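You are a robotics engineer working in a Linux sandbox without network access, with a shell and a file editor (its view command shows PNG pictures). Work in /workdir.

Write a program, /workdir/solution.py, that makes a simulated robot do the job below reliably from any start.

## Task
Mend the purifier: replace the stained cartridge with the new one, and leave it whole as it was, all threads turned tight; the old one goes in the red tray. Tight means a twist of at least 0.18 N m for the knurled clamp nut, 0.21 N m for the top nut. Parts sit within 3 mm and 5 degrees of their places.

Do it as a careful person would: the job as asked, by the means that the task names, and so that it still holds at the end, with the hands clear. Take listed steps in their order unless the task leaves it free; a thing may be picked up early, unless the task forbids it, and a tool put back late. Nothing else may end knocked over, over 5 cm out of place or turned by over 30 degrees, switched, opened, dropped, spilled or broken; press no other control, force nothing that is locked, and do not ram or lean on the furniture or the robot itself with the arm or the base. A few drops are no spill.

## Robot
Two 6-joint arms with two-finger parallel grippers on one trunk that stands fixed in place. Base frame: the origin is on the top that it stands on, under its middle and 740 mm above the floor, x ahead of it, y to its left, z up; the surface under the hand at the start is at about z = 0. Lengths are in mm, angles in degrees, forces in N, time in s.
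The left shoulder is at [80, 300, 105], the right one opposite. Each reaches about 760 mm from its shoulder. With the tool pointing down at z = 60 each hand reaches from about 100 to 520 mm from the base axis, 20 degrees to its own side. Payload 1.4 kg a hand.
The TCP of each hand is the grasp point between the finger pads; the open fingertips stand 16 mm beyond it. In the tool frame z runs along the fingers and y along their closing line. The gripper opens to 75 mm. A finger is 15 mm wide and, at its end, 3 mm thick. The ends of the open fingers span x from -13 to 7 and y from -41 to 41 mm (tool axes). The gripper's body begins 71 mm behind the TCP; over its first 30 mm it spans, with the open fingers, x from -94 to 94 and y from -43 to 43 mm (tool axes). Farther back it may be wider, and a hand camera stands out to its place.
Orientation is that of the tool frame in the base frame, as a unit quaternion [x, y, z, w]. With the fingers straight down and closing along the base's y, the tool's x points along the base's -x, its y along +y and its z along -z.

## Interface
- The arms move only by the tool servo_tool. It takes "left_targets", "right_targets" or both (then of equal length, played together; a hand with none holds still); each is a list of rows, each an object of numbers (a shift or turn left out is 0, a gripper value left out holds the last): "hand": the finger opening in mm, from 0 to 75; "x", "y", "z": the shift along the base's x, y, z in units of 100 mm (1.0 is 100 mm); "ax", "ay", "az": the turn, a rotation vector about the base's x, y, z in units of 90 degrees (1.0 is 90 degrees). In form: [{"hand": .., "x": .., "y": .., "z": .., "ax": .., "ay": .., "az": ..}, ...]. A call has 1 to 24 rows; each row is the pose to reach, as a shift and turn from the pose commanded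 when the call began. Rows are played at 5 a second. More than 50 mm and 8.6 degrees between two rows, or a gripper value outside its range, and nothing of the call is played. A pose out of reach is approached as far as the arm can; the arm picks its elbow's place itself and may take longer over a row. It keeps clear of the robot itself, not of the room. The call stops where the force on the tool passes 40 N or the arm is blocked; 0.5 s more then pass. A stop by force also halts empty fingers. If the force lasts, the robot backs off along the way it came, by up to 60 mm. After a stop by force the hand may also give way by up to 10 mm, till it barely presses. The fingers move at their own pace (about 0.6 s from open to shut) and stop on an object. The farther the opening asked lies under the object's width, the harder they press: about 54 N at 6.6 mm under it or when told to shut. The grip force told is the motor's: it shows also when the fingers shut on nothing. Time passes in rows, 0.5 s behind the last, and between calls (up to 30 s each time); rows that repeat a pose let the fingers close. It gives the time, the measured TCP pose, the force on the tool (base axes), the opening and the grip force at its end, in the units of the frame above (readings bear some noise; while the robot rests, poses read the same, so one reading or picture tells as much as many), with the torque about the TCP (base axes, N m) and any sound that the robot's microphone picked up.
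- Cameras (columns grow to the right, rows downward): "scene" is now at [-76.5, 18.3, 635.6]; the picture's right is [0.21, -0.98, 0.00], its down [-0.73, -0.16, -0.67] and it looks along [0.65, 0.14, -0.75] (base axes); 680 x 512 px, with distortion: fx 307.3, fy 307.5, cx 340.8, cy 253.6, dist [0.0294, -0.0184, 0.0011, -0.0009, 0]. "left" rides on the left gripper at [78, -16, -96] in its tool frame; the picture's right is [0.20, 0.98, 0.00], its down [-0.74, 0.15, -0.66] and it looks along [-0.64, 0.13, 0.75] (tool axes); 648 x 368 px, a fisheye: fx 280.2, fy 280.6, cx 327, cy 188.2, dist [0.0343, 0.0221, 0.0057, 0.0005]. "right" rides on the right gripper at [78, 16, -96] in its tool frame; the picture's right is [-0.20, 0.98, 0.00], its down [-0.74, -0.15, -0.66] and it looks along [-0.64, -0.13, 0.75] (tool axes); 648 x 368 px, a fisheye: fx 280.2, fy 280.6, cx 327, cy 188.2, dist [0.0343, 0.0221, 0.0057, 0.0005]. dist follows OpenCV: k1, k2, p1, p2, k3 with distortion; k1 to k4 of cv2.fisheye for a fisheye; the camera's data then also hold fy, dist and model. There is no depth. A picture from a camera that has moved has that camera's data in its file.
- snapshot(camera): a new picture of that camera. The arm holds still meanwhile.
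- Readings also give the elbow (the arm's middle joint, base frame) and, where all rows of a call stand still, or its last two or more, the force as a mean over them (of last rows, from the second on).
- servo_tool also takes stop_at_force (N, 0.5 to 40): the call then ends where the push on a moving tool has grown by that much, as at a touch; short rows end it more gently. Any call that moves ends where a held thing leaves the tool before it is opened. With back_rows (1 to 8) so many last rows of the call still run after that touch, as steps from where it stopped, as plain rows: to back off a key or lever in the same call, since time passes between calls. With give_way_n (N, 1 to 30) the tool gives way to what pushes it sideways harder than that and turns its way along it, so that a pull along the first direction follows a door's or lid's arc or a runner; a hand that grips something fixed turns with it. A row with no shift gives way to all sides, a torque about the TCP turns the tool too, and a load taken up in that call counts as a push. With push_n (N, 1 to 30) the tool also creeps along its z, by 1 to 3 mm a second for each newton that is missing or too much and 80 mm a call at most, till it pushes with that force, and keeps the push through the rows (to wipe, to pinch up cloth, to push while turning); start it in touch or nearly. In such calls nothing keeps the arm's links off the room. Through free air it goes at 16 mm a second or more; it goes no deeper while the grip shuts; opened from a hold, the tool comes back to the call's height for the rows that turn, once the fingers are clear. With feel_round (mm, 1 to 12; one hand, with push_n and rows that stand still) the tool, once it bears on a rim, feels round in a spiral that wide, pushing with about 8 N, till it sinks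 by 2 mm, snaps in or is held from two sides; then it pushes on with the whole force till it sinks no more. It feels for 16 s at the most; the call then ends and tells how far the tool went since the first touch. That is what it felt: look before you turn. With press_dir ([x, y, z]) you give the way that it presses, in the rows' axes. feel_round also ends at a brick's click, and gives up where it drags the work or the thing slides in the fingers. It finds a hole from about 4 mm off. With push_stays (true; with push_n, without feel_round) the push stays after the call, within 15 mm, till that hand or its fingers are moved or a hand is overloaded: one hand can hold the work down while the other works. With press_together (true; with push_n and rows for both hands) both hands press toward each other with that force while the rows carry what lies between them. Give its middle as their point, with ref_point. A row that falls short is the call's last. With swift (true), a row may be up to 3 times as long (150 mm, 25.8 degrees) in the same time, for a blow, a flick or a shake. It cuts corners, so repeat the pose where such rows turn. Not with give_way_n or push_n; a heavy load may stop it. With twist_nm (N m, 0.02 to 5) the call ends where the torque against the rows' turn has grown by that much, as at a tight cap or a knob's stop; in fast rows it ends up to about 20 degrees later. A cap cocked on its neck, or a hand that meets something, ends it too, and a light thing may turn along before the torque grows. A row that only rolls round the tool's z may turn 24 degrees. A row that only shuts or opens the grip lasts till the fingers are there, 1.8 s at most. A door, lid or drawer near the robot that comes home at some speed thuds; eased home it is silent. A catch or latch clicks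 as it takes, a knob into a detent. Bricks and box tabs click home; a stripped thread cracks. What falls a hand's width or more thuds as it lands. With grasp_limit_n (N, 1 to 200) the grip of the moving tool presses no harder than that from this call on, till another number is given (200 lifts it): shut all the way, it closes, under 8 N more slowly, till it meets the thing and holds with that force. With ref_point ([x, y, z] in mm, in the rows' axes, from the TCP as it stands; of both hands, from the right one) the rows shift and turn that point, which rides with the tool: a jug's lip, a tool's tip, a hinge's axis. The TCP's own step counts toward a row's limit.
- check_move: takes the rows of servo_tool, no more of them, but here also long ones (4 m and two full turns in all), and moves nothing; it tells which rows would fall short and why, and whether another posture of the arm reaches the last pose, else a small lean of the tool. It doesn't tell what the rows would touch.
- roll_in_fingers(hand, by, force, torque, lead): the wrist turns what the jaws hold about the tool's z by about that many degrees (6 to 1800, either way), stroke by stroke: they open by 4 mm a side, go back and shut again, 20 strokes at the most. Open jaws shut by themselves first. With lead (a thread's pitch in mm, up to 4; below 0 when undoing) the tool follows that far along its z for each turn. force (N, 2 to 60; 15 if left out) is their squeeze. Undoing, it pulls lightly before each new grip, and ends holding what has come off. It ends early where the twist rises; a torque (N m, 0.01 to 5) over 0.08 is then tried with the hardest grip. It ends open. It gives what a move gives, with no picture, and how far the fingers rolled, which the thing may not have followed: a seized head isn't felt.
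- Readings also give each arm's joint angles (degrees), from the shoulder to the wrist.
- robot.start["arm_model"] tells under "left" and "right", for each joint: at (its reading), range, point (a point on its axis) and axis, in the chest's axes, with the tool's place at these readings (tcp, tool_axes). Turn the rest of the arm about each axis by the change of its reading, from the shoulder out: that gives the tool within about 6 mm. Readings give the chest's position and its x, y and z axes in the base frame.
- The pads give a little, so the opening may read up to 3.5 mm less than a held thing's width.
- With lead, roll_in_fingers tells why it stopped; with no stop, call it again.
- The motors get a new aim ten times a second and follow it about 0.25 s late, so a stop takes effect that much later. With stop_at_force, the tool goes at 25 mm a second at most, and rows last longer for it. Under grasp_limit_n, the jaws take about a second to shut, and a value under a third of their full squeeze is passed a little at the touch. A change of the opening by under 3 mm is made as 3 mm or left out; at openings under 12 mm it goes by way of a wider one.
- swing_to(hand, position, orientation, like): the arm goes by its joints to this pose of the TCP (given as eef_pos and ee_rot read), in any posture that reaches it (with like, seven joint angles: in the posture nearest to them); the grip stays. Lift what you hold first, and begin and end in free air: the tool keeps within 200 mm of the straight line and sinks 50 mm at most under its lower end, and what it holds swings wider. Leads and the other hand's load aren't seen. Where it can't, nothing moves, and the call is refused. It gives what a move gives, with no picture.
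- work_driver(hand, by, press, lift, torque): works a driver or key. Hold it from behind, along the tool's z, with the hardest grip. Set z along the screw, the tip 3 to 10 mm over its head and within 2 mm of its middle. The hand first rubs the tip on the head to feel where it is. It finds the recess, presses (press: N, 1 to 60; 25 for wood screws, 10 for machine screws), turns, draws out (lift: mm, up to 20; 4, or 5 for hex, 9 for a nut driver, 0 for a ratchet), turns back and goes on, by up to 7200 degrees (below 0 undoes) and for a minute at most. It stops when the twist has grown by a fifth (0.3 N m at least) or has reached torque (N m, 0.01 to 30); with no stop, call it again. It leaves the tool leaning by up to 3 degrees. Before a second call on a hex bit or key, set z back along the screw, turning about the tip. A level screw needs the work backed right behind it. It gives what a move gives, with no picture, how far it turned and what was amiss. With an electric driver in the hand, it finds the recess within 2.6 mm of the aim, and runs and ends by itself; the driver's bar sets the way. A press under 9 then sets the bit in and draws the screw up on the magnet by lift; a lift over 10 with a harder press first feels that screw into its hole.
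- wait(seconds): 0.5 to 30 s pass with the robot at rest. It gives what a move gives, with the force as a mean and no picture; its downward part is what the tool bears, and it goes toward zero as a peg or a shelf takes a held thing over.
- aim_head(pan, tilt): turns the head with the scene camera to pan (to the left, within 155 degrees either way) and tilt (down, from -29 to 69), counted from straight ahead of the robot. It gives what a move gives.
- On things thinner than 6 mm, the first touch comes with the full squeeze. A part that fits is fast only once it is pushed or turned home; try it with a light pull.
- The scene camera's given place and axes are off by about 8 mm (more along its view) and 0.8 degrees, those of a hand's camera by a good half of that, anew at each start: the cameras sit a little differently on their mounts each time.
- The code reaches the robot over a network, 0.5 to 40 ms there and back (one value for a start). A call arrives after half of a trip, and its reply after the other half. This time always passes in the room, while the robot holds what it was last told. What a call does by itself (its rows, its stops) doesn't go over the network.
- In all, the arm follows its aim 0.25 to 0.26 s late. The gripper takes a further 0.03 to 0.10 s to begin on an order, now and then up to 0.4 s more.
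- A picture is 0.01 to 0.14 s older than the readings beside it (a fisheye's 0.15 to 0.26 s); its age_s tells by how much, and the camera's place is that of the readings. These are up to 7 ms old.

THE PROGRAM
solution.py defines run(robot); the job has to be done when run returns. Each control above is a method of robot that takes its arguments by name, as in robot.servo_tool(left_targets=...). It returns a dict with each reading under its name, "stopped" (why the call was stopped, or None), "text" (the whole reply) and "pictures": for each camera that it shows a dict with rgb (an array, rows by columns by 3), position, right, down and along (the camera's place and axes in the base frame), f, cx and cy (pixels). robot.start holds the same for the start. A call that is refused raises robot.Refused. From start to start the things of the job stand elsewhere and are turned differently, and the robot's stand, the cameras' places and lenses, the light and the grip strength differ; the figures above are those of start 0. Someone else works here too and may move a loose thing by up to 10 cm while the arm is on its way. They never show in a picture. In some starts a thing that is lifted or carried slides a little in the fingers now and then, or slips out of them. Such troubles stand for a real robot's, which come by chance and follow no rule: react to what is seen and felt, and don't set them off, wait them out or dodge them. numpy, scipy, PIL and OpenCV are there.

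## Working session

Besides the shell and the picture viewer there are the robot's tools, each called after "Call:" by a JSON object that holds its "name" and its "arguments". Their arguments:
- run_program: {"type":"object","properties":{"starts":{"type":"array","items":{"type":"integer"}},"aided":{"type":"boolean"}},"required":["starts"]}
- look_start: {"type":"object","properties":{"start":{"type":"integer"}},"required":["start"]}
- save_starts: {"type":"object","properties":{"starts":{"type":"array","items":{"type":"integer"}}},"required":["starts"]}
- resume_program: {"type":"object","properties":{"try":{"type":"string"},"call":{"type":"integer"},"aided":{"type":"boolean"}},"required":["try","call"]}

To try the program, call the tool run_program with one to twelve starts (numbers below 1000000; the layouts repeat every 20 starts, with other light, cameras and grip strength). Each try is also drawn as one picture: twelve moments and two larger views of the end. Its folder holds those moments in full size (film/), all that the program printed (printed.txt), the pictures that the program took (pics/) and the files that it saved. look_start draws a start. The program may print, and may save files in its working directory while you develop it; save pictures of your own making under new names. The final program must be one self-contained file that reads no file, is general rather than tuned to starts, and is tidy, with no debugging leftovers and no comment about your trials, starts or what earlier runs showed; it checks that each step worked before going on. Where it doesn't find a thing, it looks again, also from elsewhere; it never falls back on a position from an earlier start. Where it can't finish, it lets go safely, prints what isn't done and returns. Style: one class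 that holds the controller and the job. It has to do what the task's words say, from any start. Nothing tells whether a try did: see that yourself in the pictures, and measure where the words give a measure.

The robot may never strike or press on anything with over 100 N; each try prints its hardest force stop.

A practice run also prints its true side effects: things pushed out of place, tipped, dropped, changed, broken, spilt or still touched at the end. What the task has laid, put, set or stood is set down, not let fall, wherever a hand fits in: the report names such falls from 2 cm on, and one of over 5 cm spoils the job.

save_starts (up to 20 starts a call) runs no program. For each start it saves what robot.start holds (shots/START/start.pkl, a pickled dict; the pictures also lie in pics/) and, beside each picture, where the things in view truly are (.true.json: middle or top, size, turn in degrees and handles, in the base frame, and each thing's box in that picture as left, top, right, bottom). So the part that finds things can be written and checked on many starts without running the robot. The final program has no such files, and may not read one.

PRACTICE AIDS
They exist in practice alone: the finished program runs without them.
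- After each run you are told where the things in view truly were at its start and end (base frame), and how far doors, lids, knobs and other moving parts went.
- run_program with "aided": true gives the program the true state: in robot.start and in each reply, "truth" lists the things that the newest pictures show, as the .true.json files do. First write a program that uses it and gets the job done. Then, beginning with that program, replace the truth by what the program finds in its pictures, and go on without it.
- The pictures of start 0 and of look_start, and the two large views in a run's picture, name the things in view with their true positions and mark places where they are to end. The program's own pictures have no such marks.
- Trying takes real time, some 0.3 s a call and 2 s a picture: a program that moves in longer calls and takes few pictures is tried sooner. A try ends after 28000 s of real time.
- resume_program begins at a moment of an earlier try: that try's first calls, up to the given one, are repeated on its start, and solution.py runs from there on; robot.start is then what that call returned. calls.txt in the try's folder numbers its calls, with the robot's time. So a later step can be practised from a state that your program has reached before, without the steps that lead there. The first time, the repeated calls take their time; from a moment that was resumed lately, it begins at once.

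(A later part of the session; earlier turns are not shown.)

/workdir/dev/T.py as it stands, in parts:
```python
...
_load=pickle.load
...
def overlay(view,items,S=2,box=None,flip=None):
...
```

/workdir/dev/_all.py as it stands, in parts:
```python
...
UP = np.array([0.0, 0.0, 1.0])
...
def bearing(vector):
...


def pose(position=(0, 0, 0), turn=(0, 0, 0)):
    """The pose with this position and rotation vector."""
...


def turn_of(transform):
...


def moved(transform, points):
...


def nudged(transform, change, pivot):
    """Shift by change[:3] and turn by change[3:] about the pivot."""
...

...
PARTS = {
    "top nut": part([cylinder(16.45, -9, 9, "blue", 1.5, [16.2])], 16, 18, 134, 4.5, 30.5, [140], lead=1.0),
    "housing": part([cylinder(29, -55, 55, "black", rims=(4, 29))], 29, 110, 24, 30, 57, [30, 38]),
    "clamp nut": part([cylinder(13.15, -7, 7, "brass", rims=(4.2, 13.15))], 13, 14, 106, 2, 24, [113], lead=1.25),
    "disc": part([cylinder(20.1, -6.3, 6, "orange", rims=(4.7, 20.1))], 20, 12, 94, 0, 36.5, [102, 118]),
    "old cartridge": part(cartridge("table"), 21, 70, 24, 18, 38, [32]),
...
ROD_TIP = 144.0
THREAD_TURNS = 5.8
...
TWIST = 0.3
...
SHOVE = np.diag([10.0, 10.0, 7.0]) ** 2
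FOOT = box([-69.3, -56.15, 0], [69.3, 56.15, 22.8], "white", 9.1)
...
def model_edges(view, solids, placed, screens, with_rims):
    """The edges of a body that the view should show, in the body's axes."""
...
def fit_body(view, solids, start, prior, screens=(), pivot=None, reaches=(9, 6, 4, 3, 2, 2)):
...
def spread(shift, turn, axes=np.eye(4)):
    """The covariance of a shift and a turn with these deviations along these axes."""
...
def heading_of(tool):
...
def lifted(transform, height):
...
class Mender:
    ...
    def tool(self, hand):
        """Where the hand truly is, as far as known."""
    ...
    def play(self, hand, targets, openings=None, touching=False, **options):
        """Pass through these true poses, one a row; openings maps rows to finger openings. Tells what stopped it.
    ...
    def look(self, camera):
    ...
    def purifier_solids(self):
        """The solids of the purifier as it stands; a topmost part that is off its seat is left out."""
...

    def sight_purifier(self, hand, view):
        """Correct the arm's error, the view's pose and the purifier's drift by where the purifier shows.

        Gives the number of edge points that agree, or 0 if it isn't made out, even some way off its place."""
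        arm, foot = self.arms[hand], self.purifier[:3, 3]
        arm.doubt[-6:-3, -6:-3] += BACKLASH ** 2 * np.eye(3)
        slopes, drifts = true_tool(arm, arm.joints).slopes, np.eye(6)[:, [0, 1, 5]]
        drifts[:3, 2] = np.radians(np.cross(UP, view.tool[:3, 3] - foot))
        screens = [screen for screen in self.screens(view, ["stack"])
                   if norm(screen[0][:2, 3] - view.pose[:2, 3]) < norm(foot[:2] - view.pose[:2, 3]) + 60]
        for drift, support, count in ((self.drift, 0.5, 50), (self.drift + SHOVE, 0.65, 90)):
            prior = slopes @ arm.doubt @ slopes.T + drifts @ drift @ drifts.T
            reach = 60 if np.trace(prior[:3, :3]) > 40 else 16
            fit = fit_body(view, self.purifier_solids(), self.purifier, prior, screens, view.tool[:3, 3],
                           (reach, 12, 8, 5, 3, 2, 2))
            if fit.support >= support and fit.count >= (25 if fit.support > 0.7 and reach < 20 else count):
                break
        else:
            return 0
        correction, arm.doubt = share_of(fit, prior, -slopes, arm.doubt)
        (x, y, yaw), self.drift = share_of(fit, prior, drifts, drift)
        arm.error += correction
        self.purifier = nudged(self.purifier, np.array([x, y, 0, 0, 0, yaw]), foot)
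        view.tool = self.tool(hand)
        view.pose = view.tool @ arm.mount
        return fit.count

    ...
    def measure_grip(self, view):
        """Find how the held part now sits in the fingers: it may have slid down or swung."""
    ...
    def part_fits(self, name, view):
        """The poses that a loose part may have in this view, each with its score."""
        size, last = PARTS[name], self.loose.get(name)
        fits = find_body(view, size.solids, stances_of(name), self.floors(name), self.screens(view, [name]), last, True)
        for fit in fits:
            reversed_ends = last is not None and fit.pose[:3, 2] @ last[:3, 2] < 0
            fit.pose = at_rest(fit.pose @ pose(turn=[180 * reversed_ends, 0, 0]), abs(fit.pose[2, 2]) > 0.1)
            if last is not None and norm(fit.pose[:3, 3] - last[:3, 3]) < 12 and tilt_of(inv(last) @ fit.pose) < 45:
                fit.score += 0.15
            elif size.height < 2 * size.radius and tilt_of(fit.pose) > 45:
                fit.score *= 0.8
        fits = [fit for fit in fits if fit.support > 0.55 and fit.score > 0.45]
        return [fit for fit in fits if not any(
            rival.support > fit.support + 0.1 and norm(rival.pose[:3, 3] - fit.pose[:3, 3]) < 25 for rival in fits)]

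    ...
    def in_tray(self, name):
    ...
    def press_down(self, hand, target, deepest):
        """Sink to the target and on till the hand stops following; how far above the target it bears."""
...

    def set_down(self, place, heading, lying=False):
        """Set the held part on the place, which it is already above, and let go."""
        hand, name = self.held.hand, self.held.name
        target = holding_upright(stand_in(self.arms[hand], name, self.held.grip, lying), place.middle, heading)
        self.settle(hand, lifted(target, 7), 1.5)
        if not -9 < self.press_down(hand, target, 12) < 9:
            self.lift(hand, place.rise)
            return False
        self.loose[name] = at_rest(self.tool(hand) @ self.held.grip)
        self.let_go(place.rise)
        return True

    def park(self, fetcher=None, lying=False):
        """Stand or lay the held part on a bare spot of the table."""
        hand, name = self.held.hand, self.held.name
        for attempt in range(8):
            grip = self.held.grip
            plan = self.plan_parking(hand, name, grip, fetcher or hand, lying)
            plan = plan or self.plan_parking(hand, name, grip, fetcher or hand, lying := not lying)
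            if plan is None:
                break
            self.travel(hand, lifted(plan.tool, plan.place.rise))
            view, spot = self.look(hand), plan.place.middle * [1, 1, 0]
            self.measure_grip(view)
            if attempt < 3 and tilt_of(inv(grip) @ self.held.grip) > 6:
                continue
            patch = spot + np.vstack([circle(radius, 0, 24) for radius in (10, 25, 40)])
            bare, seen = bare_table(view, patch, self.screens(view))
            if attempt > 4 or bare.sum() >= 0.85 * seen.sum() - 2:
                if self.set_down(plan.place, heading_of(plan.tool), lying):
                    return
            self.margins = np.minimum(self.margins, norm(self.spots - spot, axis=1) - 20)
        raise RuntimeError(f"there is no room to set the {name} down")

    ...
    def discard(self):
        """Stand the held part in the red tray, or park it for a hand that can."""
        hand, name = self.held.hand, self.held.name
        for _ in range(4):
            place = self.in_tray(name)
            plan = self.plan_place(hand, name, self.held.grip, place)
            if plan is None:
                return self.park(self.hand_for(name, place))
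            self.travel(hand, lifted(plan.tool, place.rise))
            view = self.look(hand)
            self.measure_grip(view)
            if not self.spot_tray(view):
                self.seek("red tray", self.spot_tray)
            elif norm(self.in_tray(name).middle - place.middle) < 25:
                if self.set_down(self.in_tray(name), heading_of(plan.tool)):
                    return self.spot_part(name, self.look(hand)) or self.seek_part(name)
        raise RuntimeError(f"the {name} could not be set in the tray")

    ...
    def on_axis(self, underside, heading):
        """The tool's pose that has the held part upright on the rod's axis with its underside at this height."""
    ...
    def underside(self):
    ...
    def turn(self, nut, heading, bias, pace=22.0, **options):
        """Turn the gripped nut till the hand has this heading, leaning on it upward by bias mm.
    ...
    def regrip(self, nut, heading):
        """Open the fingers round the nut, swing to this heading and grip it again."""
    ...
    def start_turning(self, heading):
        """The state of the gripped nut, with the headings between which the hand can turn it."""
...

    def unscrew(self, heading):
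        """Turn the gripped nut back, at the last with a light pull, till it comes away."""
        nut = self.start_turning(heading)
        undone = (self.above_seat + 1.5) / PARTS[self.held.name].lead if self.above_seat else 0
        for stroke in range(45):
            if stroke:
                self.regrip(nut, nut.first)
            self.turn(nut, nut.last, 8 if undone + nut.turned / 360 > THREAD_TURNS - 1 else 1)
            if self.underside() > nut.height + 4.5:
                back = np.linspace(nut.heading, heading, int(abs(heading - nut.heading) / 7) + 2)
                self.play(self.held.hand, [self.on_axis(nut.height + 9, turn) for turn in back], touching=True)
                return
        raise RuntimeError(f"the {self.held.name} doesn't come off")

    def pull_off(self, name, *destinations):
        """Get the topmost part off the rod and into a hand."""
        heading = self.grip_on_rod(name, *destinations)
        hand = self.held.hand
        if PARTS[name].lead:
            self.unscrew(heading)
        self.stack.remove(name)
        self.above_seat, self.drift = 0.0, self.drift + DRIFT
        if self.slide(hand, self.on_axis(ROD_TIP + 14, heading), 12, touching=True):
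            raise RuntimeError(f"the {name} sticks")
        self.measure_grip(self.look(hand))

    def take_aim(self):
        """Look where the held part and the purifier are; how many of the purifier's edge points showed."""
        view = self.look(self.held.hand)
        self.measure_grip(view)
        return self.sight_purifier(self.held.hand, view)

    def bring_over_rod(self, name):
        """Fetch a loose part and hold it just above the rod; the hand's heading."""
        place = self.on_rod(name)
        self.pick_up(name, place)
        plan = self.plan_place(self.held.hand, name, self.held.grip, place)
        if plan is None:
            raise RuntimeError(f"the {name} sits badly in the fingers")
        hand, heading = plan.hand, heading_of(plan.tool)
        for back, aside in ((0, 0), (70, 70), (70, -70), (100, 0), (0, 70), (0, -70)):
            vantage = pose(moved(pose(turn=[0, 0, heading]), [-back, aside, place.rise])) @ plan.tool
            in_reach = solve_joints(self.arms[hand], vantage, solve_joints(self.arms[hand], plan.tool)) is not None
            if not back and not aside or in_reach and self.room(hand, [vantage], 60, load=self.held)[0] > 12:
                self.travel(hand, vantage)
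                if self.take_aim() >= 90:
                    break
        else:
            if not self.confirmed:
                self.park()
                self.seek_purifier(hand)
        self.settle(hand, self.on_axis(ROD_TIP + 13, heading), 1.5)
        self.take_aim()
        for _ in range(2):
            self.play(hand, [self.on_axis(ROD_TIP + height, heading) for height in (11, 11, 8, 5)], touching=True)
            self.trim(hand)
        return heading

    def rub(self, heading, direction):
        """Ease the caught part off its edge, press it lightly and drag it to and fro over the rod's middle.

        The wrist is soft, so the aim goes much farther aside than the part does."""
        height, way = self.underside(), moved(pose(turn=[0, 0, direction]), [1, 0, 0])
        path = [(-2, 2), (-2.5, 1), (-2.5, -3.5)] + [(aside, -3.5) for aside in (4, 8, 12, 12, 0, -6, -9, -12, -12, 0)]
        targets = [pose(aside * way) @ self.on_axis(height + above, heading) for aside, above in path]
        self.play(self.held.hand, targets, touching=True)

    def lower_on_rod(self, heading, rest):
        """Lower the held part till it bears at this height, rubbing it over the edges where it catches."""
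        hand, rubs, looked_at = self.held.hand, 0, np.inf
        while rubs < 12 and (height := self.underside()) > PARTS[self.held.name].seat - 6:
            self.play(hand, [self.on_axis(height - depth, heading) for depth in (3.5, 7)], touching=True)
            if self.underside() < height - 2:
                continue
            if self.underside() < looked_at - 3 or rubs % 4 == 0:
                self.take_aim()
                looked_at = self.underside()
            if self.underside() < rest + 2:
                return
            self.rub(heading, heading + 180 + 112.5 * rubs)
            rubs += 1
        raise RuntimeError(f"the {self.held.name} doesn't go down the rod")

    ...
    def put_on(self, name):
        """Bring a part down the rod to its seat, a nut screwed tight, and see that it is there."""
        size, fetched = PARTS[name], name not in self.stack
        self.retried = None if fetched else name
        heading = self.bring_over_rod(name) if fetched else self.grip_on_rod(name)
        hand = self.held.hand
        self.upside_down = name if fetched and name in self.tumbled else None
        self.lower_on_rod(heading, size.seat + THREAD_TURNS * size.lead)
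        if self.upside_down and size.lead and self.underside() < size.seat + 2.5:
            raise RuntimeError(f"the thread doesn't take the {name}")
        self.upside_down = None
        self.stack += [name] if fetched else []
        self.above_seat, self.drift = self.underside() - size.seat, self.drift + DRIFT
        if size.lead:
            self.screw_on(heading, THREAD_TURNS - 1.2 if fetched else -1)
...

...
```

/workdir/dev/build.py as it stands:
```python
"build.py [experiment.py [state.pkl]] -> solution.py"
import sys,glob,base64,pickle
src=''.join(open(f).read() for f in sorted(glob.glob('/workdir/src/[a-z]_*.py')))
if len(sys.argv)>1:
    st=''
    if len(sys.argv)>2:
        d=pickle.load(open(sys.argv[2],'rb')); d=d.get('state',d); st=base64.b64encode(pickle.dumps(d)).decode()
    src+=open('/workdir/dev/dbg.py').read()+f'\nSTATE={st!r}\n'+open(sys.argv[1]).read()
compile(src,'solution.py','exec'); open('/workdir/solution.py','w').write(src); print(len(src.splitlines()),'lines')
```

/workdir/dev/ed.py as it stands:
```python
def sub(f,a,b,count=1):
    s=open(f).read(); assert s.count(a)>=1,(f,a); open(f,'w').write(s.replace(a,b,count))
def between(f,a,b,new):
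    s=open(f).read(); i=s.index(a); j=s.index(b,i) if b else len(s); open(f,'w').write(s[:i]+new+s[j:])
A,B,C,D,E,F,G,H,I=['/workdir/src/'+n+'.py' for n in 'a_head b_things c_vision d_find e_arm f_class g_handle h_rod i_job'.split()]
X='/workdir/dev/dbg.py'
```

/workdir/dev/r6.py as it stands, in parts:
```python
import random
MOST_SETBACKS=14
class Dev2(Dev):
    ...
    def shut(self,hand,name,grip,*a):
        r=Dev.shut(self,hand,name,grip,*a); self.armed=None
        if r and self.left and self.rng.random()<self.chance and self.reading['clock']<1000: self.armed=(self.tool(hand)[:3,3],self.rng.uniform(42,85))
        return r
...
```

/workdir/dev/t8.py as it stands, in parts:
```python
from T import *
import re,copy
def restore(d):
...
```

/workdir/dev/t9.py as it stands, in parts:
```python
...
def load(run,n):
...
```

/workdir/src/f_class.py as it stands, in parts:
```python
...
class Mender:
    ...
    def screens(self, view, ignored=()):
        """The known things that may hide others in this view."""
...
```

View /workdir/pics/a.png

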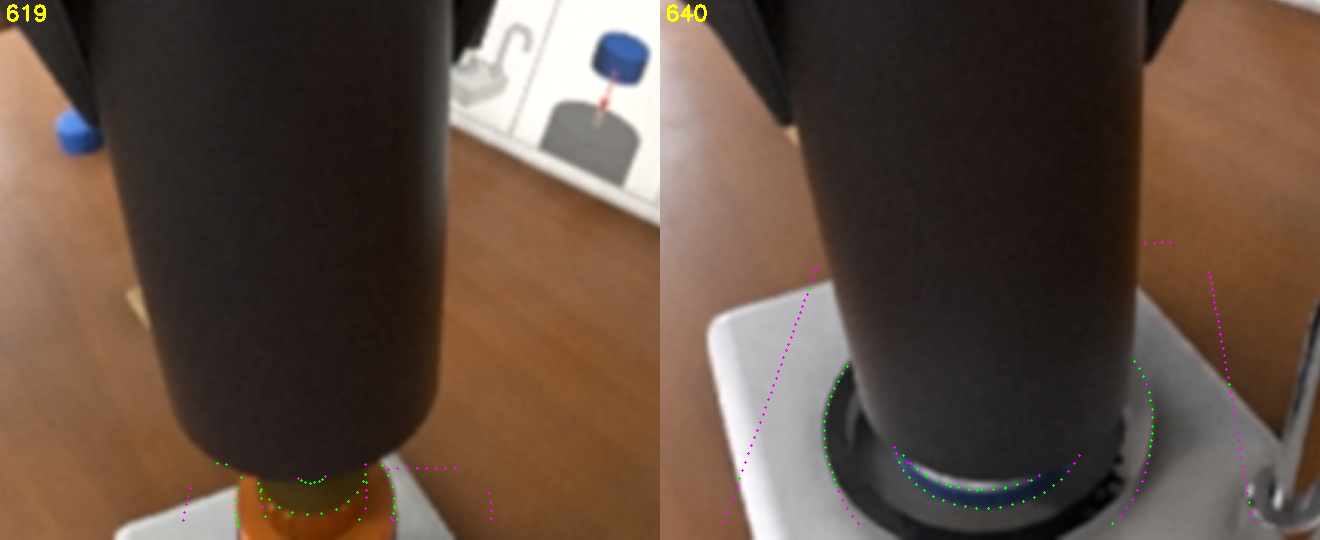

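```bash
cd /workdir/runs; for s in 61 63 64 72 73 76 77 79 80 81 82 83; do echo "$s: $(grep -h 'INDUCED' 029_start$s/log.txt | sed 's/ t[0-9]*\] INDUCED//; s/\[ *[-0-9. ]*\]$//' | tr '\n' ';')"; done; cat > /workdir/dev/y1.py <<'E'
"y1.py run : true yaw of the foot against the believed one, where they change"
from t8 import *
import re
for r in sorted(glob.glob(f'/workdir/runs/{sys.argv[1]}*')):
    last=None; out=[]
    for f in sorted(glob.glob(r+'/v*.pkl'),key=lambda f:int(re.findall(r'v(\d+)\.pkl',f)[0])):
        d=_load(open(f,'rb')) if 0 else T._load(open(f,'rb'))
        t=[t for t in d['reading'].get('truth') or [] if t['name']=='purifier foot']; P=d['state']['purifier']
        if t and P is not None:
            y=(t[0]['yaw'],round((bearing(P[:3,0])-t[0]['yaw']+90)%180-90))
            if last is None or abs(y[0]-last[0])>4 or abs(y[1]-last[1])>6: out.append((re.findall(r'v(\d+)\.pkl',f)[0],*y)); last=y
    print(r[-7:],out)
E
sed -i 's/^import re/import re, T/' /workdir/dev/y1.py; cd /workdir/dev; python y1.py 029
```

```text
61: [40 new cartridge ;[130 housing ;[139 housing ;[152 housing ;
63: [90 top nut ;[99 housing ;[109 housing ;[212 old cartridge ;
64: [71 top nut ;[83 housing ;[145 clamp nut ;[170 disc ;
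72: [41 new cartridge ;[52 new cartridge ;[94 new cartridge ;[174 top nut ;
73: [99 top nut ;[288 disc ;[557 housing ;[573 housing ;
76: [67 top nut ;[181 disc ;[212 old cartridge ;[224 old cartridge ;
77: [174 disc ;[187 old cartridge ;[263 disc ;
79: [67 top nut ;[96 housing ;[157 clamp nut ;[196 disc ;
80: [138 clamp nut ;[176 disc ;[188 disc ;[203 disc ;
81: [99 top nut ;[299 disc ;[450 top nut ;
82: [130 clamp nut ;[170 disc ;[224 new cartridge ;[409 housing ;
83: [115 top nut ;[198 clamp nut ;[480 new cartridge ;
start61 [('20', -122.0, -1)]
start63 [('20', -99.0, 0), ('89', -92.0, -5)]
start64 [('21', -64.0, 0)]
start72 [('20', -61.0, 0)]
start73 [('22', -124.0, 1), ('241', -77.0, -46)]
start76 [('20', -70.0, -1), ('82', -21.0, -50), ('236', -21.0, -1)]
start77 [('20', -94.0, 0)]
start79 [('20', -64.0, 1), ('149', -58.0, -3), ('170', -31.0, -24)]
start80 [('21', -60.0, 0), ('151', -24.0, -36)]
start81 [('20', -122.0, 0), ('112', -80.0, -42)]
start82 [('21', -132.0, 0), ('144', -101.0, -31)]
start83 [('20', -99.0, -1)]
```

```bash
cd /workdir/runs; for a in "80 132 156" "81 99 116" "76 67 86"; do set -- $a; awk -F'[[ ]' -v a=$2 -v b=$3 '$2>=a && $2<=b' 029_start$1/log.txt | grep -v TRUTH | cut -c1-165; echo; done
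```

```text
[132 t256]   turn 2164 h114.3 (8,)  [  0.5  -0.5 115.5] hd 42.4 F [-1.6, 2.5, -5.9] T [-0.3, -0.3, 0.0] w 24.8
[133 t259]   regrip [ -0.3   1.1 113.5] hd -118.1 F [-1.2, 0.7, 0.8] T [-0.14, -0.16, 0.03] w 24.1
[134 t261]   turn 2324 h114.8 (8,)  [  1.4  -0.1 122.2] hd 42.1 F [0.2, 0.3, -0.7] T [-0.02, 0.0, -0.02] w 23.5
[137 t266]   grip clamp nut S1.00 [ 1.5  0.3 -1.4] [-0.4 -0.3  0.2] s1.00 n59 w 23.5
[137 t266] checkpoint stack ['disc'] held clamp nut fitted 0 wall 1325
[138 t268] INDUCED clamp nut [299.1 138.4 204.1]
[138 t268] SETBACK RuntimeError('the clamp nut slipped out of the fingers') ['step:1852', 'park:1543', 'travel:1975', 'travel:966', 'play:2013', 'check_hold:855']
[138 t268] checkpoint stack ['disc'] held None fitted 0 wall 1336
[140 t269]   sight left 100 [ 0.  -0.3  0.1] [ 0.1  0.  -0. ] s0.68 n100 drift [-0.   0.7] 0.2
[140 t269]   on rod clamp nut True 6.71 s0.66 n51
[140 t269] checkpoint stack ['clamp nut'] held None fitted 0 wall 1342
[141 t271]   travel left [276.7 130.5 172.1] hd -38 pitch 20 miss [ 0.7 -0.   0.8] w 48.3
[142 t271]   sight left 225 [0.4 0.6 0.3] [0.1 0.1 0.1] s0.87 n225 drift [-0.4 -0.5] -0.3
[142 t271]   on rod clamp nut True 8.09 s0.79 n63
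[145 t274]   sight left 272 [-0.   0.4 -0.1] [-0.   0.1 -0.1] s0.75 n272 drift [ 0.  -0.2] 0.1
[148 t278]   before shut clamp nut [  0.2   0.2 125.6] hd -37.7 F [-0.5, -0.2, -0.6] T [0.01, 0.0, 0.02] w 48.3
[149 t279]   shut True [  0.2  -0.3 113.9] hd -37.7 F [-0.5, 0.0, -0.1] T [-0.05, 0.06, -0.02] w 24.5
[151 t281]   sight left 200 [2.2 1.9 0. ] [0.  0.1 0. ] s0.58 n200 drift [-4.5 -4.1] -0.2
[151 t281]   turn 80 h114.2 (8,)  [  3.9   3.7 122.4] hd 42.2 F [-0.4, 0.5, -1.3] T [-0.02, 0.04, 0.02] w 23.1
[154 t286]   grip clamp nut S0.97 [-2.8  0.4 -0.8] [-0.2 -0.4  0.1] s0.97 n65 w 23.1
[154 t286] checkpoint stack ['disc'] held clamp nut fitted 0 wall 1439
[156 t293]   travel left [359.4 459.2  52.9] hd 28 pitch 19 miss [ 0.5 -0.9 -0.1] w 23.1

[99 t180] INDUCED top nut [235.3 -49.4 203.9]
[99 t180] SETBACK RuntimeError('the top nut slipped out of the fingers') ['step:1852', 'park:1543', 'travel:1975', 'travel:966', 'play:2013', 'check_hold:855']
[99 t180] checkpoint stack ['housing'] held None fitted 0 wall 816
[101 t181]   sight left 116 [ 0.6 -0.7  0.4] [-0.  0.  0.] s0.71 n116 drift [-1.2  1.3] -0.1
[101 t181]   on rod top nut True 5.59 s0.97 n70
[101 t181] checkpoint stack ['top nut'] held None fitted 0 wall 821
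[102 t184]   travel left [232.2 -42.5 185.7] hd -63 pitch 20 miss [ 0.2 -0.6 -1.5] w 53.8
[103 t184]   sight left 167 [-0.2  0.2 -0.6] [ 0.2  0.1 -0.1] s0.87 n167 drift [ 0.2 -0.3] 0.1
[103 t184]   on rod top nut True 5.88 s0.97 n70
[106 t187]   sight left 196 [ 0.1 -0.  -1.3] [ 0.1  0.  -0.1] s0.85 n196 drift [-0.1  0. ] 0.1
[109 t190]   before shut top nut [  0.7  -0.9 153.8] hd -63.3 F [-0.3, 0.6, 0.2] T [-0.03, 0.02, -0.01] w 53.8
[110 t191]   shut True [  1.2  -0.9 140. ] hd -63.4 F [0.2, -0.1, 1.1] T [0.06, -0.02, 0.01] w 30.8
[112 t192]   sight left 134 [ 1.5 -0.5 -0.6] [-0.6  0.1  0.1] s0.59 n134 drift [-4.4  1. ] -1.9
[112 t192]   turn 62 h140.2 (8,)  [  1.2  -0.6 140.6] hd -1.7 F [-0.6, 2.3, -3.7] T [-0.15, -0.01, -0.43] w 31.1
[113 t196]   regrip [ -0.2   1.  141.2] hd -119.1 F [-0.6, 1.1, -0.3] T [0.0, -0.03, 0.01] w 30.6
[114 t198]   turn 182 h140.5 (8,)  [  0.5   0.9 147.8] hd 0.6 F [-0.6, 0.4, 0.2] T [0.02, 0.01, 0.02] w 30.6

[67 t130] INDUCED top nut [ 247.7 -103.7  208.2]
[67 t130] SETBACK RuntimeError('the top nut slipped out of the fingers') ['step:1852', 'park:1543', 'travel:1975', 'travel:966', 'play:2013', 'check_hold:855']
[67 t130] checkpoint stack ['housing'] held None fitted 0 wall 579
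[69 t131]   spot top nut True [189.6 -83.  149. ] [0. 0. 1.] ['0.90/0.70', '0.89/0.93', '0.89/0.70']
[69 t131] checkpoint stack ['housing'] held None fitted 0 wall 584
[69 t131] SETBACK RuntimeError('the top nut is still on the rod') ['step:1854', 'stand_up:1571', 'check_free:1453']
[69 t131] checkpoint stack ['top nut'] held None fitted 0 wall 584
[70 t133]   travel right [188.4 -85.8 186. ] hd 59 pitch 20 miss [ 0.5  0.1 -0.1] w 53.6
[71 t133]   sight right 154 [ 0.6 -0.5 -0.4] [0.2 0.4 0. ] s0.81 n154 drift [-1.1  0.9] -0.3
[71 t133]   on rod top nut True 5.78 s0.96 n69
[74 t136]   sight right 169 [-0.2  0.2 -0.6] [ 0.1 -0.  -0. ] s0.72 n169 drift [ 0.1 -0.2] 0.0
[77 t139]   before shut top nut [  0.    0.1 153.4] hd 59.2 F [-0.1, -0.2, -0.3] T [0.01, -0.02, 0.0] w 53.6
[78 t140]   shut True [  0.9   0.1 140.1] hd 59.1 F [-0.2, -1.8, -0.8] T [0.05, 0.06, 0.07] w 30.6
[79 t142]   turn 80 h140.3 (8,)  [  2.2   0.4 150.9] hd -221.3 F [-0.7, -1.5, -1.2] T [-0.08, -0.02, -0.02] w 30.6
[82 t146]   grip top nut S0.83 [ 0.2 -0.  -1.2] [ 0.4 -1.1 -0.1] s0.83 n38 w 30.6
[82 t146] checkpoint stack ['housing'] held top nut fitted 0 wall 653
[84 t153]   travel right [ 396.3 -319.8   57.3] hd -4 pitch 18 miss [ 1.1 -0.1  1.4] w 30.6
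[85 t153]   grip top nut S0.96 [ 1.8 -0.3 -1.2] [ 0. -1. -0.] s0.96 n44 w 30.6
```

```bash
cd /workdir && cp -r src src_ctx10a && cd dev && cat > e1.py <<'E'
from ed import *
# housing with glossy sides
sub(F,"fits = [fit for fit in fits if fit.support > 0.55 and fit.score > 0.45]",
      "fits = [fit for fit in fits if fit.support > 0.55 and fit.score > 0.45 or fit.count > 80 and fit.score > 0.62]")
# unscrewing
between(H,"    def unscrew(self, heading):","    def pull_off(",'''    def unscrew(self, heading):
        """Turn the gripped nut back, at the last with a light pull, till it comes away.

        At the end of its thread a nut turns the purifier with it, so there the twist is watched."""
        nut = self.start_turning(heading)
        undone = (self.above_seat + 1.5) / PARTS[self.held.name].lead if self.above_seat else 0
        for stroke in range(45):
            if stroke:
                self.regrip(nut, nut.first)
            if undone + nut.turned / 360 < THREAD_TURNS - 1:
                self.turn(nut, nut.last, 1)
                continue
            if undone:
                self.turn(nut, nut.heading, 9)
            if not undone or self.underside() < nut.height + 4.5:
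                self.turn(nut, nut.last, 8, 7 if undone else 22, twist_nm=TWIST)
            if self.underside() > nut.height + 4.5:
                back = np.linspace(nut.heading, heading, int(abs(heading - nut.heading) / 7) + 2)
                self.play(self.held.hand, [self.on_axis(nut.height + 9, turn) for turn in back], touching=True)
                return
        raise RuntimeError(f"the {self.held.name} doesn't come off")

''')
# housing in the ring
between(H,"    def take_aim(self):","    def bring_over_rod(",'''    def hangs_at_ring(self):
        """Whether the held part is the housing, with the rod through its top and its rim at the foot's ring."""
        return self.held.name == "housing" and self.underside() < 35

    def take_aim(self):
        """Look where the held part and the purifier are; how many of the purifier's edge points showed.

        Against the black ring, the housing's outline tells no more than its height."""
        view, hanging = self.look(self.held.hand), self.hangs_at_ring()
        before = view.tool @ self.held.grip
        self.measure_grip(view)
        if hanging:
            self.held.grip = inv(view.tool) @ lifted(before, (view.tool @ self.held.grip - before)[2, 3])
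        return self.sight_purifier(self.held.hand, view)

''')
between(H,"    def rub(self, heading, direction):","    def lower_on_rod(",'''    def rub(self, heading, direction):
        """Ease the caught part off its edge, press it lightly and drag it to and fro over the rod's middle.

        The wrist is soft, so the aim goes much farther aside than the part does. The hanging housing is swung."""
        height, way = self.underside(), moved(pose(turn=[0, 0, direction]), [1, 0, 0])
        step = np.r_[0, 0, 0, np.cross(way, UP) / 6] if self.hangs_at_ring() else np.r_[way, 0, 0, 0]
        tip = self.purifier[:3, 3] + ROD_TIP * UP
        path = [(-2, 2), (-2.5, 1), (-2.5, -3.5)] + [(aside, -3.5) for aside in (4, 8, 12, 12, 0, -6, -9, -12, -12, 0)]
        targets = [nudged(self.on_axis(height + above, heading), aside * step, tip) for aside, above in path]
        self.play(self.held.hand, targets, touching=True)

''')
sub(H,'''        hand, rubs, looked_at = self.held.hand, 0, np.inf
        while rubs < 12 and (height := self.underside()) > PARTS[self.held.name].seat - 6:''','''        hand, name, rubs, looked_at = self.held.hand, self.held.name, 0, np.inf
        while rubs < 12 and (height := self.underside()) > PARTS[name].seat - 6:''')
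sub(H,'''        raise RuntimeError(f"the {self.held.name} doesn't go down the rod")''','''        if name in self.tumbled and self.underside() > max(PARTS[name].ledges) + 2:
            self.upside_down = name
        raise RuntimeError(f"the {name} doesn't go down the rod")''')
sub(H,'''        self.upside_down = name if fetched and name in self.tumbled else None
        self.lower_on_rod(heading, size.seat + THREAD_TURNS * size.lead)
        if self.upside_down and size.lead and self.underside() < size.seat + 2.5:
            raise RuntimeError(f"the thread doesn't take the {name}")
        self.upside_down = None
''','''        self.lower_on_rod(heading, size.seat + THREAD_TURNS * size.lead)
        if fetched and name in self.tumbled and size.lead and self.underside() < size.seat + 2.5:
            self.upside_down = name
            raise RuntimeError(f"the thread doesn't take the {name}")
''')
# setting down
sub(G,'''    def set_down(self, place, heading, lying=False):
        """Set the held part on the place, which it is already above, and let go."""''','''    def set_down(self, place, heading, attempt, lying=False):
        """Set the held part on the place, which it is already above, and let go; later attempts feel deeper."""''')
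sub(G,"if not -9 < self.press_down(hand, target, 12) < 9:","if not -np.inf < self.press_down(hand, target, 12 + 3 * attempt) < 9 + attempt:")
sub(G,"if self.set_down(plan.place, heading_of(plan.tool), lying):","if self.set_down(plan.place, heading_of(plan.tool), attempt, lying):")
sub(G,'''        for _ in range(4):
            place = self.in_tray(name)''','''        for attempt in range(4):
            place = self.in_tray(name)''')
sub(G,"self.set_down(self.in_tray(name), heading_of(plan.tool)):","self.set_down(self.in_tray(name), heading_of(plan.tool), attempt):")
# spin
sub(F,'''    def sight_purifier(self, hand, view):''','''    def notice_spin(self, view, screens):
        """If the foot's outline fits far better with the purifier turned about its rod, it has been spun."""
        def fitted(spin):
            start, prior = self.purifier @ pose(turn=[0, 0, spin]), spread([5, 5, 2], [0.5, 0.5, 7])
            return fit_body(view, self.purifier_solids(), start, prior, screens, reaches=(12, 12, 8, 5, 3, 2, 2))

        plain = fitted(0)
        if plain.support < 0.68:
            best = max(map(fitted, range(-75, 91, 15)), key=lambda fit: fit.count * fit.support)
            if best.support > max(0.65, plain.support + 0.12) and best.count > plain.count + 25:
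                self.purifier = pose(self.purifier[:3, 3], [0, 0, bearing(best.pose[:3, 0])])
                self.drift = self.drift + SHOVE / 10

    def sight_purifier(self, hand, view):''')
sub(F,'''        for drift, support, count in ((self.drift''','''        self.notice_spin(view, screens)
        for drift, support, count in ((self.drift''')
E
python e1.py; cat > y2.py <<'E'
"y2.py run : does notice_spin find the true yaw, and never a wrong one?"
from t8 import *
import re,T
from multiprocessing import Pool
def one(f):
    d=pickle.load(open(f,'rb'))
    t=[t for t in d['reading'].get('truth') or [] if t['name']=='purifier foot']; P=d['state']['purifier']
    if not t or P is None or d['camera']=='scene': return None
    n=re.findall(r'v(\d+)\.pkl',f)[0]; log=open(os.path.dirname(f)+'/log.txt').read()
    if not re.search(rf'\[{n} t\d+\]   sight',log): return None
    m,v=restore(d); e=lambda: round((bearing(m.purifier[:3,0])-t[0]['yaw']+90)%180-90); a=e(); t0=time.process_time(); ok=m.sight_purifier(d['camera'],v)
    return f[-22:],a,e(),ok,round(time.process_time()-t0,1)
if __name__=='__main__':
    fs=sorted(glob.glob(f'/workdir/runs/{sys.argv[1]}*/v*.pkl'),key=lambda f:(os.path.dirname(f),int(re.findall(r'v(\d+)\.pkl',f)[0])))
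    R=[r for r in Pool(os.cpu_count()).map(one,fs,4) if r]
    print(len(R),'views; time mean',np.mean([r[4] for r in R]),'max',max(r[4] for r in R))
    good=[r for r in R if abs(r[1])<8]; bad=[r for r in R if abs(r[1])>=8]
    print('right before',len(good),'spoilt',[r for r in good if abs(r[2])>8])
    print('wrong before',len(bad),'mended',sum(abs(r[2])<5 for r in bad)); print([(r[0][7:],*r[1:4]) for r in bad if abs(r[2])>=5][:40])
E
nproc; time OMP_NUM_THREADS=1 OPENBLAS_NUM_THREADS=1 python y2.py 029
```

```text
2
607 views; time mean 1.4665568369028006 max 8.0
right before 380 spoilt []
wrong before 227 mended 151
[('tart73/v649.pkl', -45, -45, 56), ('tart73/v651.pkl', -45, -45, 191), ('tart73/v655.pkl', -45, -45, 57), ('tart73/v779.pkl', -45, -45, 0), ('tart73/v784.pkl', -45, -45, 0), ('tart76/v137.pkl', -50, -50, 0), ('tart76/v147.pkl', -50, -50, 0), ('tart76/v152.pkl', -50, -50, 0), ('tart76/v155.pkl', -50, -50, 0), ('tart76/v214.pkl', -52, -52, 0), ('tart76/v226.pkl', -52, -52, 0), ('tart79/v170.pkl', -24, -24, 218), ('tart79/v186.pkl', -24, -24, 208), ('tart79/v189.pkl', -24, -24, 291), ('tart79/v198.pkl', -24, -24, 0), ('tart79/v200.pkl', -24, -24, 195), ('tart79/v202.pkl', -24, -24, 294), ('tart79/v218.pkl', -24, -24, 186), ('tart79/v220.pkl', -24, -24, 260), ('tart79/v254.pkl', -24, -24, 116), ('tart79/v280.pkl', -24, -24, 0), ('tart79/v284.pkl', -24, -24, 0), ('tart79/v287.pkl', -24, -24, 0), ('tart79/v300.pkl', -24, -24, 206), ('tart79/v302.pkl', -24, -24, 208), ('tart79/v311.pkl', -24, -24, 246), ('tart79/v316.pkl', -24, -24, 236), ('tart79/v320.pkl', -24, -24, 231), ('tart79/v323.pkl', -24, -24, 176), ('tart79/v339.pkl', -24, -24, 230), ('tart79/v340.pkl', -24, -24, 223), ('tart79/v349.pkl', -24, -24, 267), ('tart79/v352.pkl', -24, -24, 259), ('tart79/v356.pkl',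 -24, -24, 251), ('tart79/v389.pkl', -24, -23, 196), ('tart79/v402.pkl', -23, -23, 100), ('tart79/v404.pkl', -23, -23, 100), ('tart79/v427.pkl', -23, -23, 0), ('tart79/v430.pkl', -23, -23, 0), ('tart79/v444.pkl', -23, -23, 142)]
real	8m45.847s
user	17m11.294s
sys	0m7.766s
```

```bash
cd /workdir/dev && cat > e2.py <<'E'
from ed import *
between(F,"    def notice_spin(self","    def sight_purifier(",'''    def notice_spin(self, view, screens):
        """If the foot's outline fits far better with the purifier turned about its rod, it has been spun."""
        def fitted(spin):
            start, prior = self.purifier @ pose(turn=[0, 0, spin]), spread([5, 5, 2], [0.5, 0.5, 7])
            return fit_body(view, [FOOT], start, prior, [*screens, tower], reaches=(12, 12, 8, 4, 2, 2))

        tower = (self.purifier, self.purifier_solids()[1:])
        plain = fitted(0)
        if plain.support < 0.4:
            best = max(map(fitted, range(-75, 91, 15)), key=lambda fit: fit.count * fit.support)
            if best.support > max(0.55, plain.support + 0.3) and best.count > plain.count + 30:
                self.purifier = pose(self.purifier[:3, 3], [0, 0, bearing(best.pose[:3, 0])])
                self.drift = self.drift + SHOVE / 10

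''')
E
python e2.py; time OMP_NUM_THREADS=1 OPENBLAS_NUM_THREADS=1 python y2.py 029
```

```text
607 views; time mean 0.5357495881383856 max 1.8
right before 380 spoilt []
wrong before 227 mended 161
[('tart73/v431.pkl', -45, -45, 0), ('tart73/v490.pkl', -45, -45, 72), ('tart73/v496.pkl', -45, -45, 70), ('tart73/v649.pkl', -45, -45, 56), ('tart73/v655.pkl', -45, -45, 57), ('tart73/v663.pkl', -45, -90, 0), ('tart73/v681.pkl', -45, -45, 61), ('tart73/v779.pkl', -45, -45, 0), ('tart73/v781.pkl', -45, -45, 131), ('tart73/v784.pkl', -45, -45, 0), ('tart79/v186.pkl', -24, -24, 208), ('tart79/v189.pkl', -24, -24, 291), ('tart79/v198.pkl', -24, -24, 0), ('tart79/v200.pkl', -24, -24, 195), ('tart79/v202.pkl', -24, -24, 294), ('tart79/v218.pkl', -24, -24, 186), ('tart79/v220.pkl', -24, -24, 260), ('tart79/v252.pkl', -24, -24, 0), ('tart79/v254.pkl', -24, -24, 116), ('tart79/v258.pkl', -24, -24, 86), ('tart79/v280.pkl', -24, -24, 0), ('tart79/v284.pkl', -24, -24, 0), ('tart79/v287.pkl', -24, -24, 0), ('tart79/v300.pkl', -24, -24, 206), ('tart79/v302.pkl', -24, -24, 208), ('tart79/v311.pkl', -24, -24, 246), ('tart79/v316.pkl', -24, -24, 236), ('tart79/v320.pkl', -24, -24, 231), ('tart79/v323.pkl', -24, -24, 176), ('tart79/v339.pkl', -24, -24, 230), ('tart79/v340.pkl', -24, -24, 223), ('tart79/v349.pkl', -24, -24, 267), ('tart79/v352.pkl', -24, -24, 259), ('tart79/v356.pkl', -24, -24, 251), ('tart79/v389.pkl', -24, -23, 196), ('tart79/v402.pkl', -23, -23, 100), ('tart79/v404.pkl', -23, -23, 100), ('tart79/v427.pkl', -23, -23, 0), ('tart79/v430.pkl', -23, -23, 0), ('tart79/v444.pkl', -23, -23, 142)]
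real	4m1.904s
user	7m50.041s
sys	0m7.705s
```

```bash
cd /workdir/dev && sed -i 's/range(-75, 91, 15)/range(-60, 61, 15)/' ../src/f_class.py && cat > y3.py <<'E'
from t8 import *
ims=[]
for a in sys.argv[1:]:
    r,n=a.split(':'); d=pickle.load(open(f'/workdir/runs/{r}/v{n}.pkl','rb')); m,v=restore(d)
    tower=(m.purifier,m.purifier_solids()[1:]); sc=m.screens(v,['stack'])+[tower]; fs=[]
    for spin in range(-60,61,15):
        f=fit_body(v,[FOOT],m.purifier@pose(turn=[0,0,spin]),spread([5,5,2],[.5,.5,7]),sc,reaches=(12,12,8,4,2,2)); fs.append(f)
    print(n,[(round(bearing(f.pose[:3,0])-bearing(m.purifier[:3,0])),round(float(f.support),2),f.count) for f in fs])
    f=max(fs,key=lambda f:f.count*f.support); ims.append(overlay(v,[(model_edges(v,[FOOT],f.pose,sc,True),f.pose)],S=1))
cv2.imwrite('/workdir/pics/a.png',np.hstack(ims))
E
python y3.py 029_start79:186 029_start79:311
```

```text
186 [(-65, 0.49, 35), (-65, 0.46, 33), (-32, 0.06, 4), (-14, 0.06, 4), (25, 0.88, 61), (25, 0.88, 61), (25, 0.88, 61), (25, 0.88, 61), (53, 0.09, 6)]
311 [(-65, 0.48, 45), (-65, 0.5, 43), (-31, 0.08, 7), (-15, 0.09, 8), (25, 0.92, 84), (25, 0.92, 84), (25, 0.92, 84), (25, 0.92, 84), (47, 0.12, 11)]
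```

View /workdir/pics/a.png

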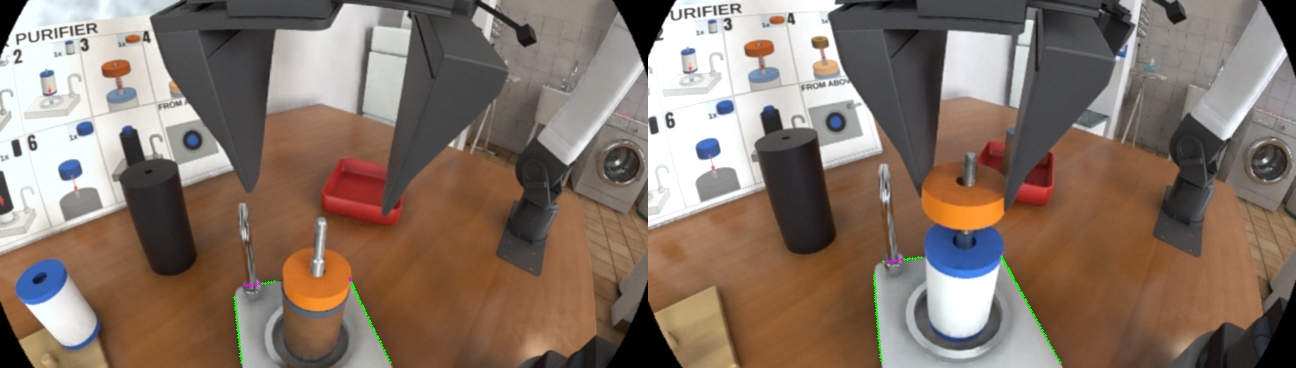

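```bash
cd /workdir/dev && cat > e3.py <<'E'
from ed import *
between(F,"    def notice_spin(self","    def sight_purifier(",'''    def notice_spin(self, view, screens):
        """If the foot's outline fits well only with the purifier turned about its rod, it has been spun."""
        screens, prior = [*screens, (self.purifier, self.purifier_solids()[1:])], spread([5, 5, 2], [0.5, 0.5, 7])
        for spin in (0, 20, 40, 60, -20, -40):
            start = self.purifier @ pose(turn=[0, 0, spin])
            fit = fit_body(view, [FOOT], start, prior, screens, reaches=(12, 12, 8, 4, 2, 2))
            if fit.support > 0.7 and fit.count > 40 and norm(turn_of(inv(self.purifier) @ fit.pose)) > 7:
                self.purifier = pose(self.purifier[:3, 3], [0, 0, bearing(fit.pose[:3, 0])])
                self.drift = self.drift + SHOVE / 10
            if fit.support > 0.7:
                return

''')
E
python e3.py; time OMP_NUM_THREADS=1 OPENBLAS_NUM_THREADS=1 python y2.py 029
```

```text
607 views; time mean 0.3367380560131795 max 1.0
right before 380 spoilt []
wrong before 227 mended 192
[('tart73/v431.pkl', -45, -45, 0), ('tart73/v434.pkl', -45, -45, 106), ('tart73/v490.pkl', -45, -45, 72), ('tart73/v496.pkl', -45, -45, 70), ('tart73/v513.pkl', -45, -45, 86), ('tart73/v522.pkl', -45, -45, 82), ('tart73/v649.pkl', -45, -45, 56), ('tart73/v651.pkl', -45, -45, 191), ('tart73/v655.pkl', -45, -45, 57), ('tart73/v663.pkl', -45, -45, 63), ('tart73/v672.pkl', -45, -45, 65), ('tart73/v681.pkl', -45, -45, 61), ('tart73/v779.pkl', -45, -45, 0), ('tart73/v781.pkl', -45, -45, 131), ('tart73/v784.pkl', -45, -45, 0), ('start76/v95.pkl', -50, -50, 148), ('tart79/v402.pkl', -23, -23, 100), ('tart79/v404.pkl', -23, -23, 100), ('tart80/v420.pkl', -34, -34, 65), ('tart80/v422.pkl', -34, -34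, 138), ('tart80/v426.pkl', -34, -34, 62), ('tart81/v407.pkl', -42, -42, 0), ('tart81/v412.pkl', -42, -42, 0), ('tart82/v460.pkl', -30, -30, 0), ('tart82/v462.pkl', -30, -30, 146), ('tart82/v464.pkl', -30, -30, 0), ('tart82/v469.pkl', -30, -30, 0), ('tart82/v481.pkl', -30, -30, 56), ('tart82/v490.pkl', -30, -30, 55), ('tart82/v614.pkl', -30, -30, 0), ('tart82/v616.pkl', -30, -30, 140), ('tart82/v619.pkl', -30, -30, 0), ('tart82/v821.pkl', -30, -30, 70), ('tart82/v823.pkl', -30, -30, 193), ('tart82/v827.pkl', -30, -30, 68)]
real	3m1.131s
user	5m49.424s
sys	0m7.597s
```

```bash
cd /workdir/dev && python - <<'E'
s=open('r6.py').read()
s=s.replace("if r and self.left and self.rng.random()<self.chance and self.reading['clock']<1000: self.armed=(self.tool(hand)[:3,3],self.rng.uniform(42,85))",
 "if r and 'nut' in name and name not in self.done and name in self.stack: self.done=(*self.done,name); self.armed=(self.tool(hand)[:3,3],self.rng.uniform(24,45))").replace("left=4;","left=4; done=();").replace("MOST_SETBACKS=14","MOST_SETBACKS=8")
open('r7.py','w').write(s)
E
python build.py && python smoke.py 2>&1 | tail -3; python build.py r7.py; cd ..; rm -f runs/02[0-8]_*/v*.pkl; du -sh runs
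```

```text
1940 lines
Setback: the left camera doesn't make out the purifier.
Setback: the left camera doesn't make out the purifier.
Not done: the new cartridge is not fitted; the disc is not fitted; the clamp nut is not fitted; the housing is not fitted; the top nut is not fitted; the old cartridge is not in the red tray.
2053 lines
1.9G	runs
```

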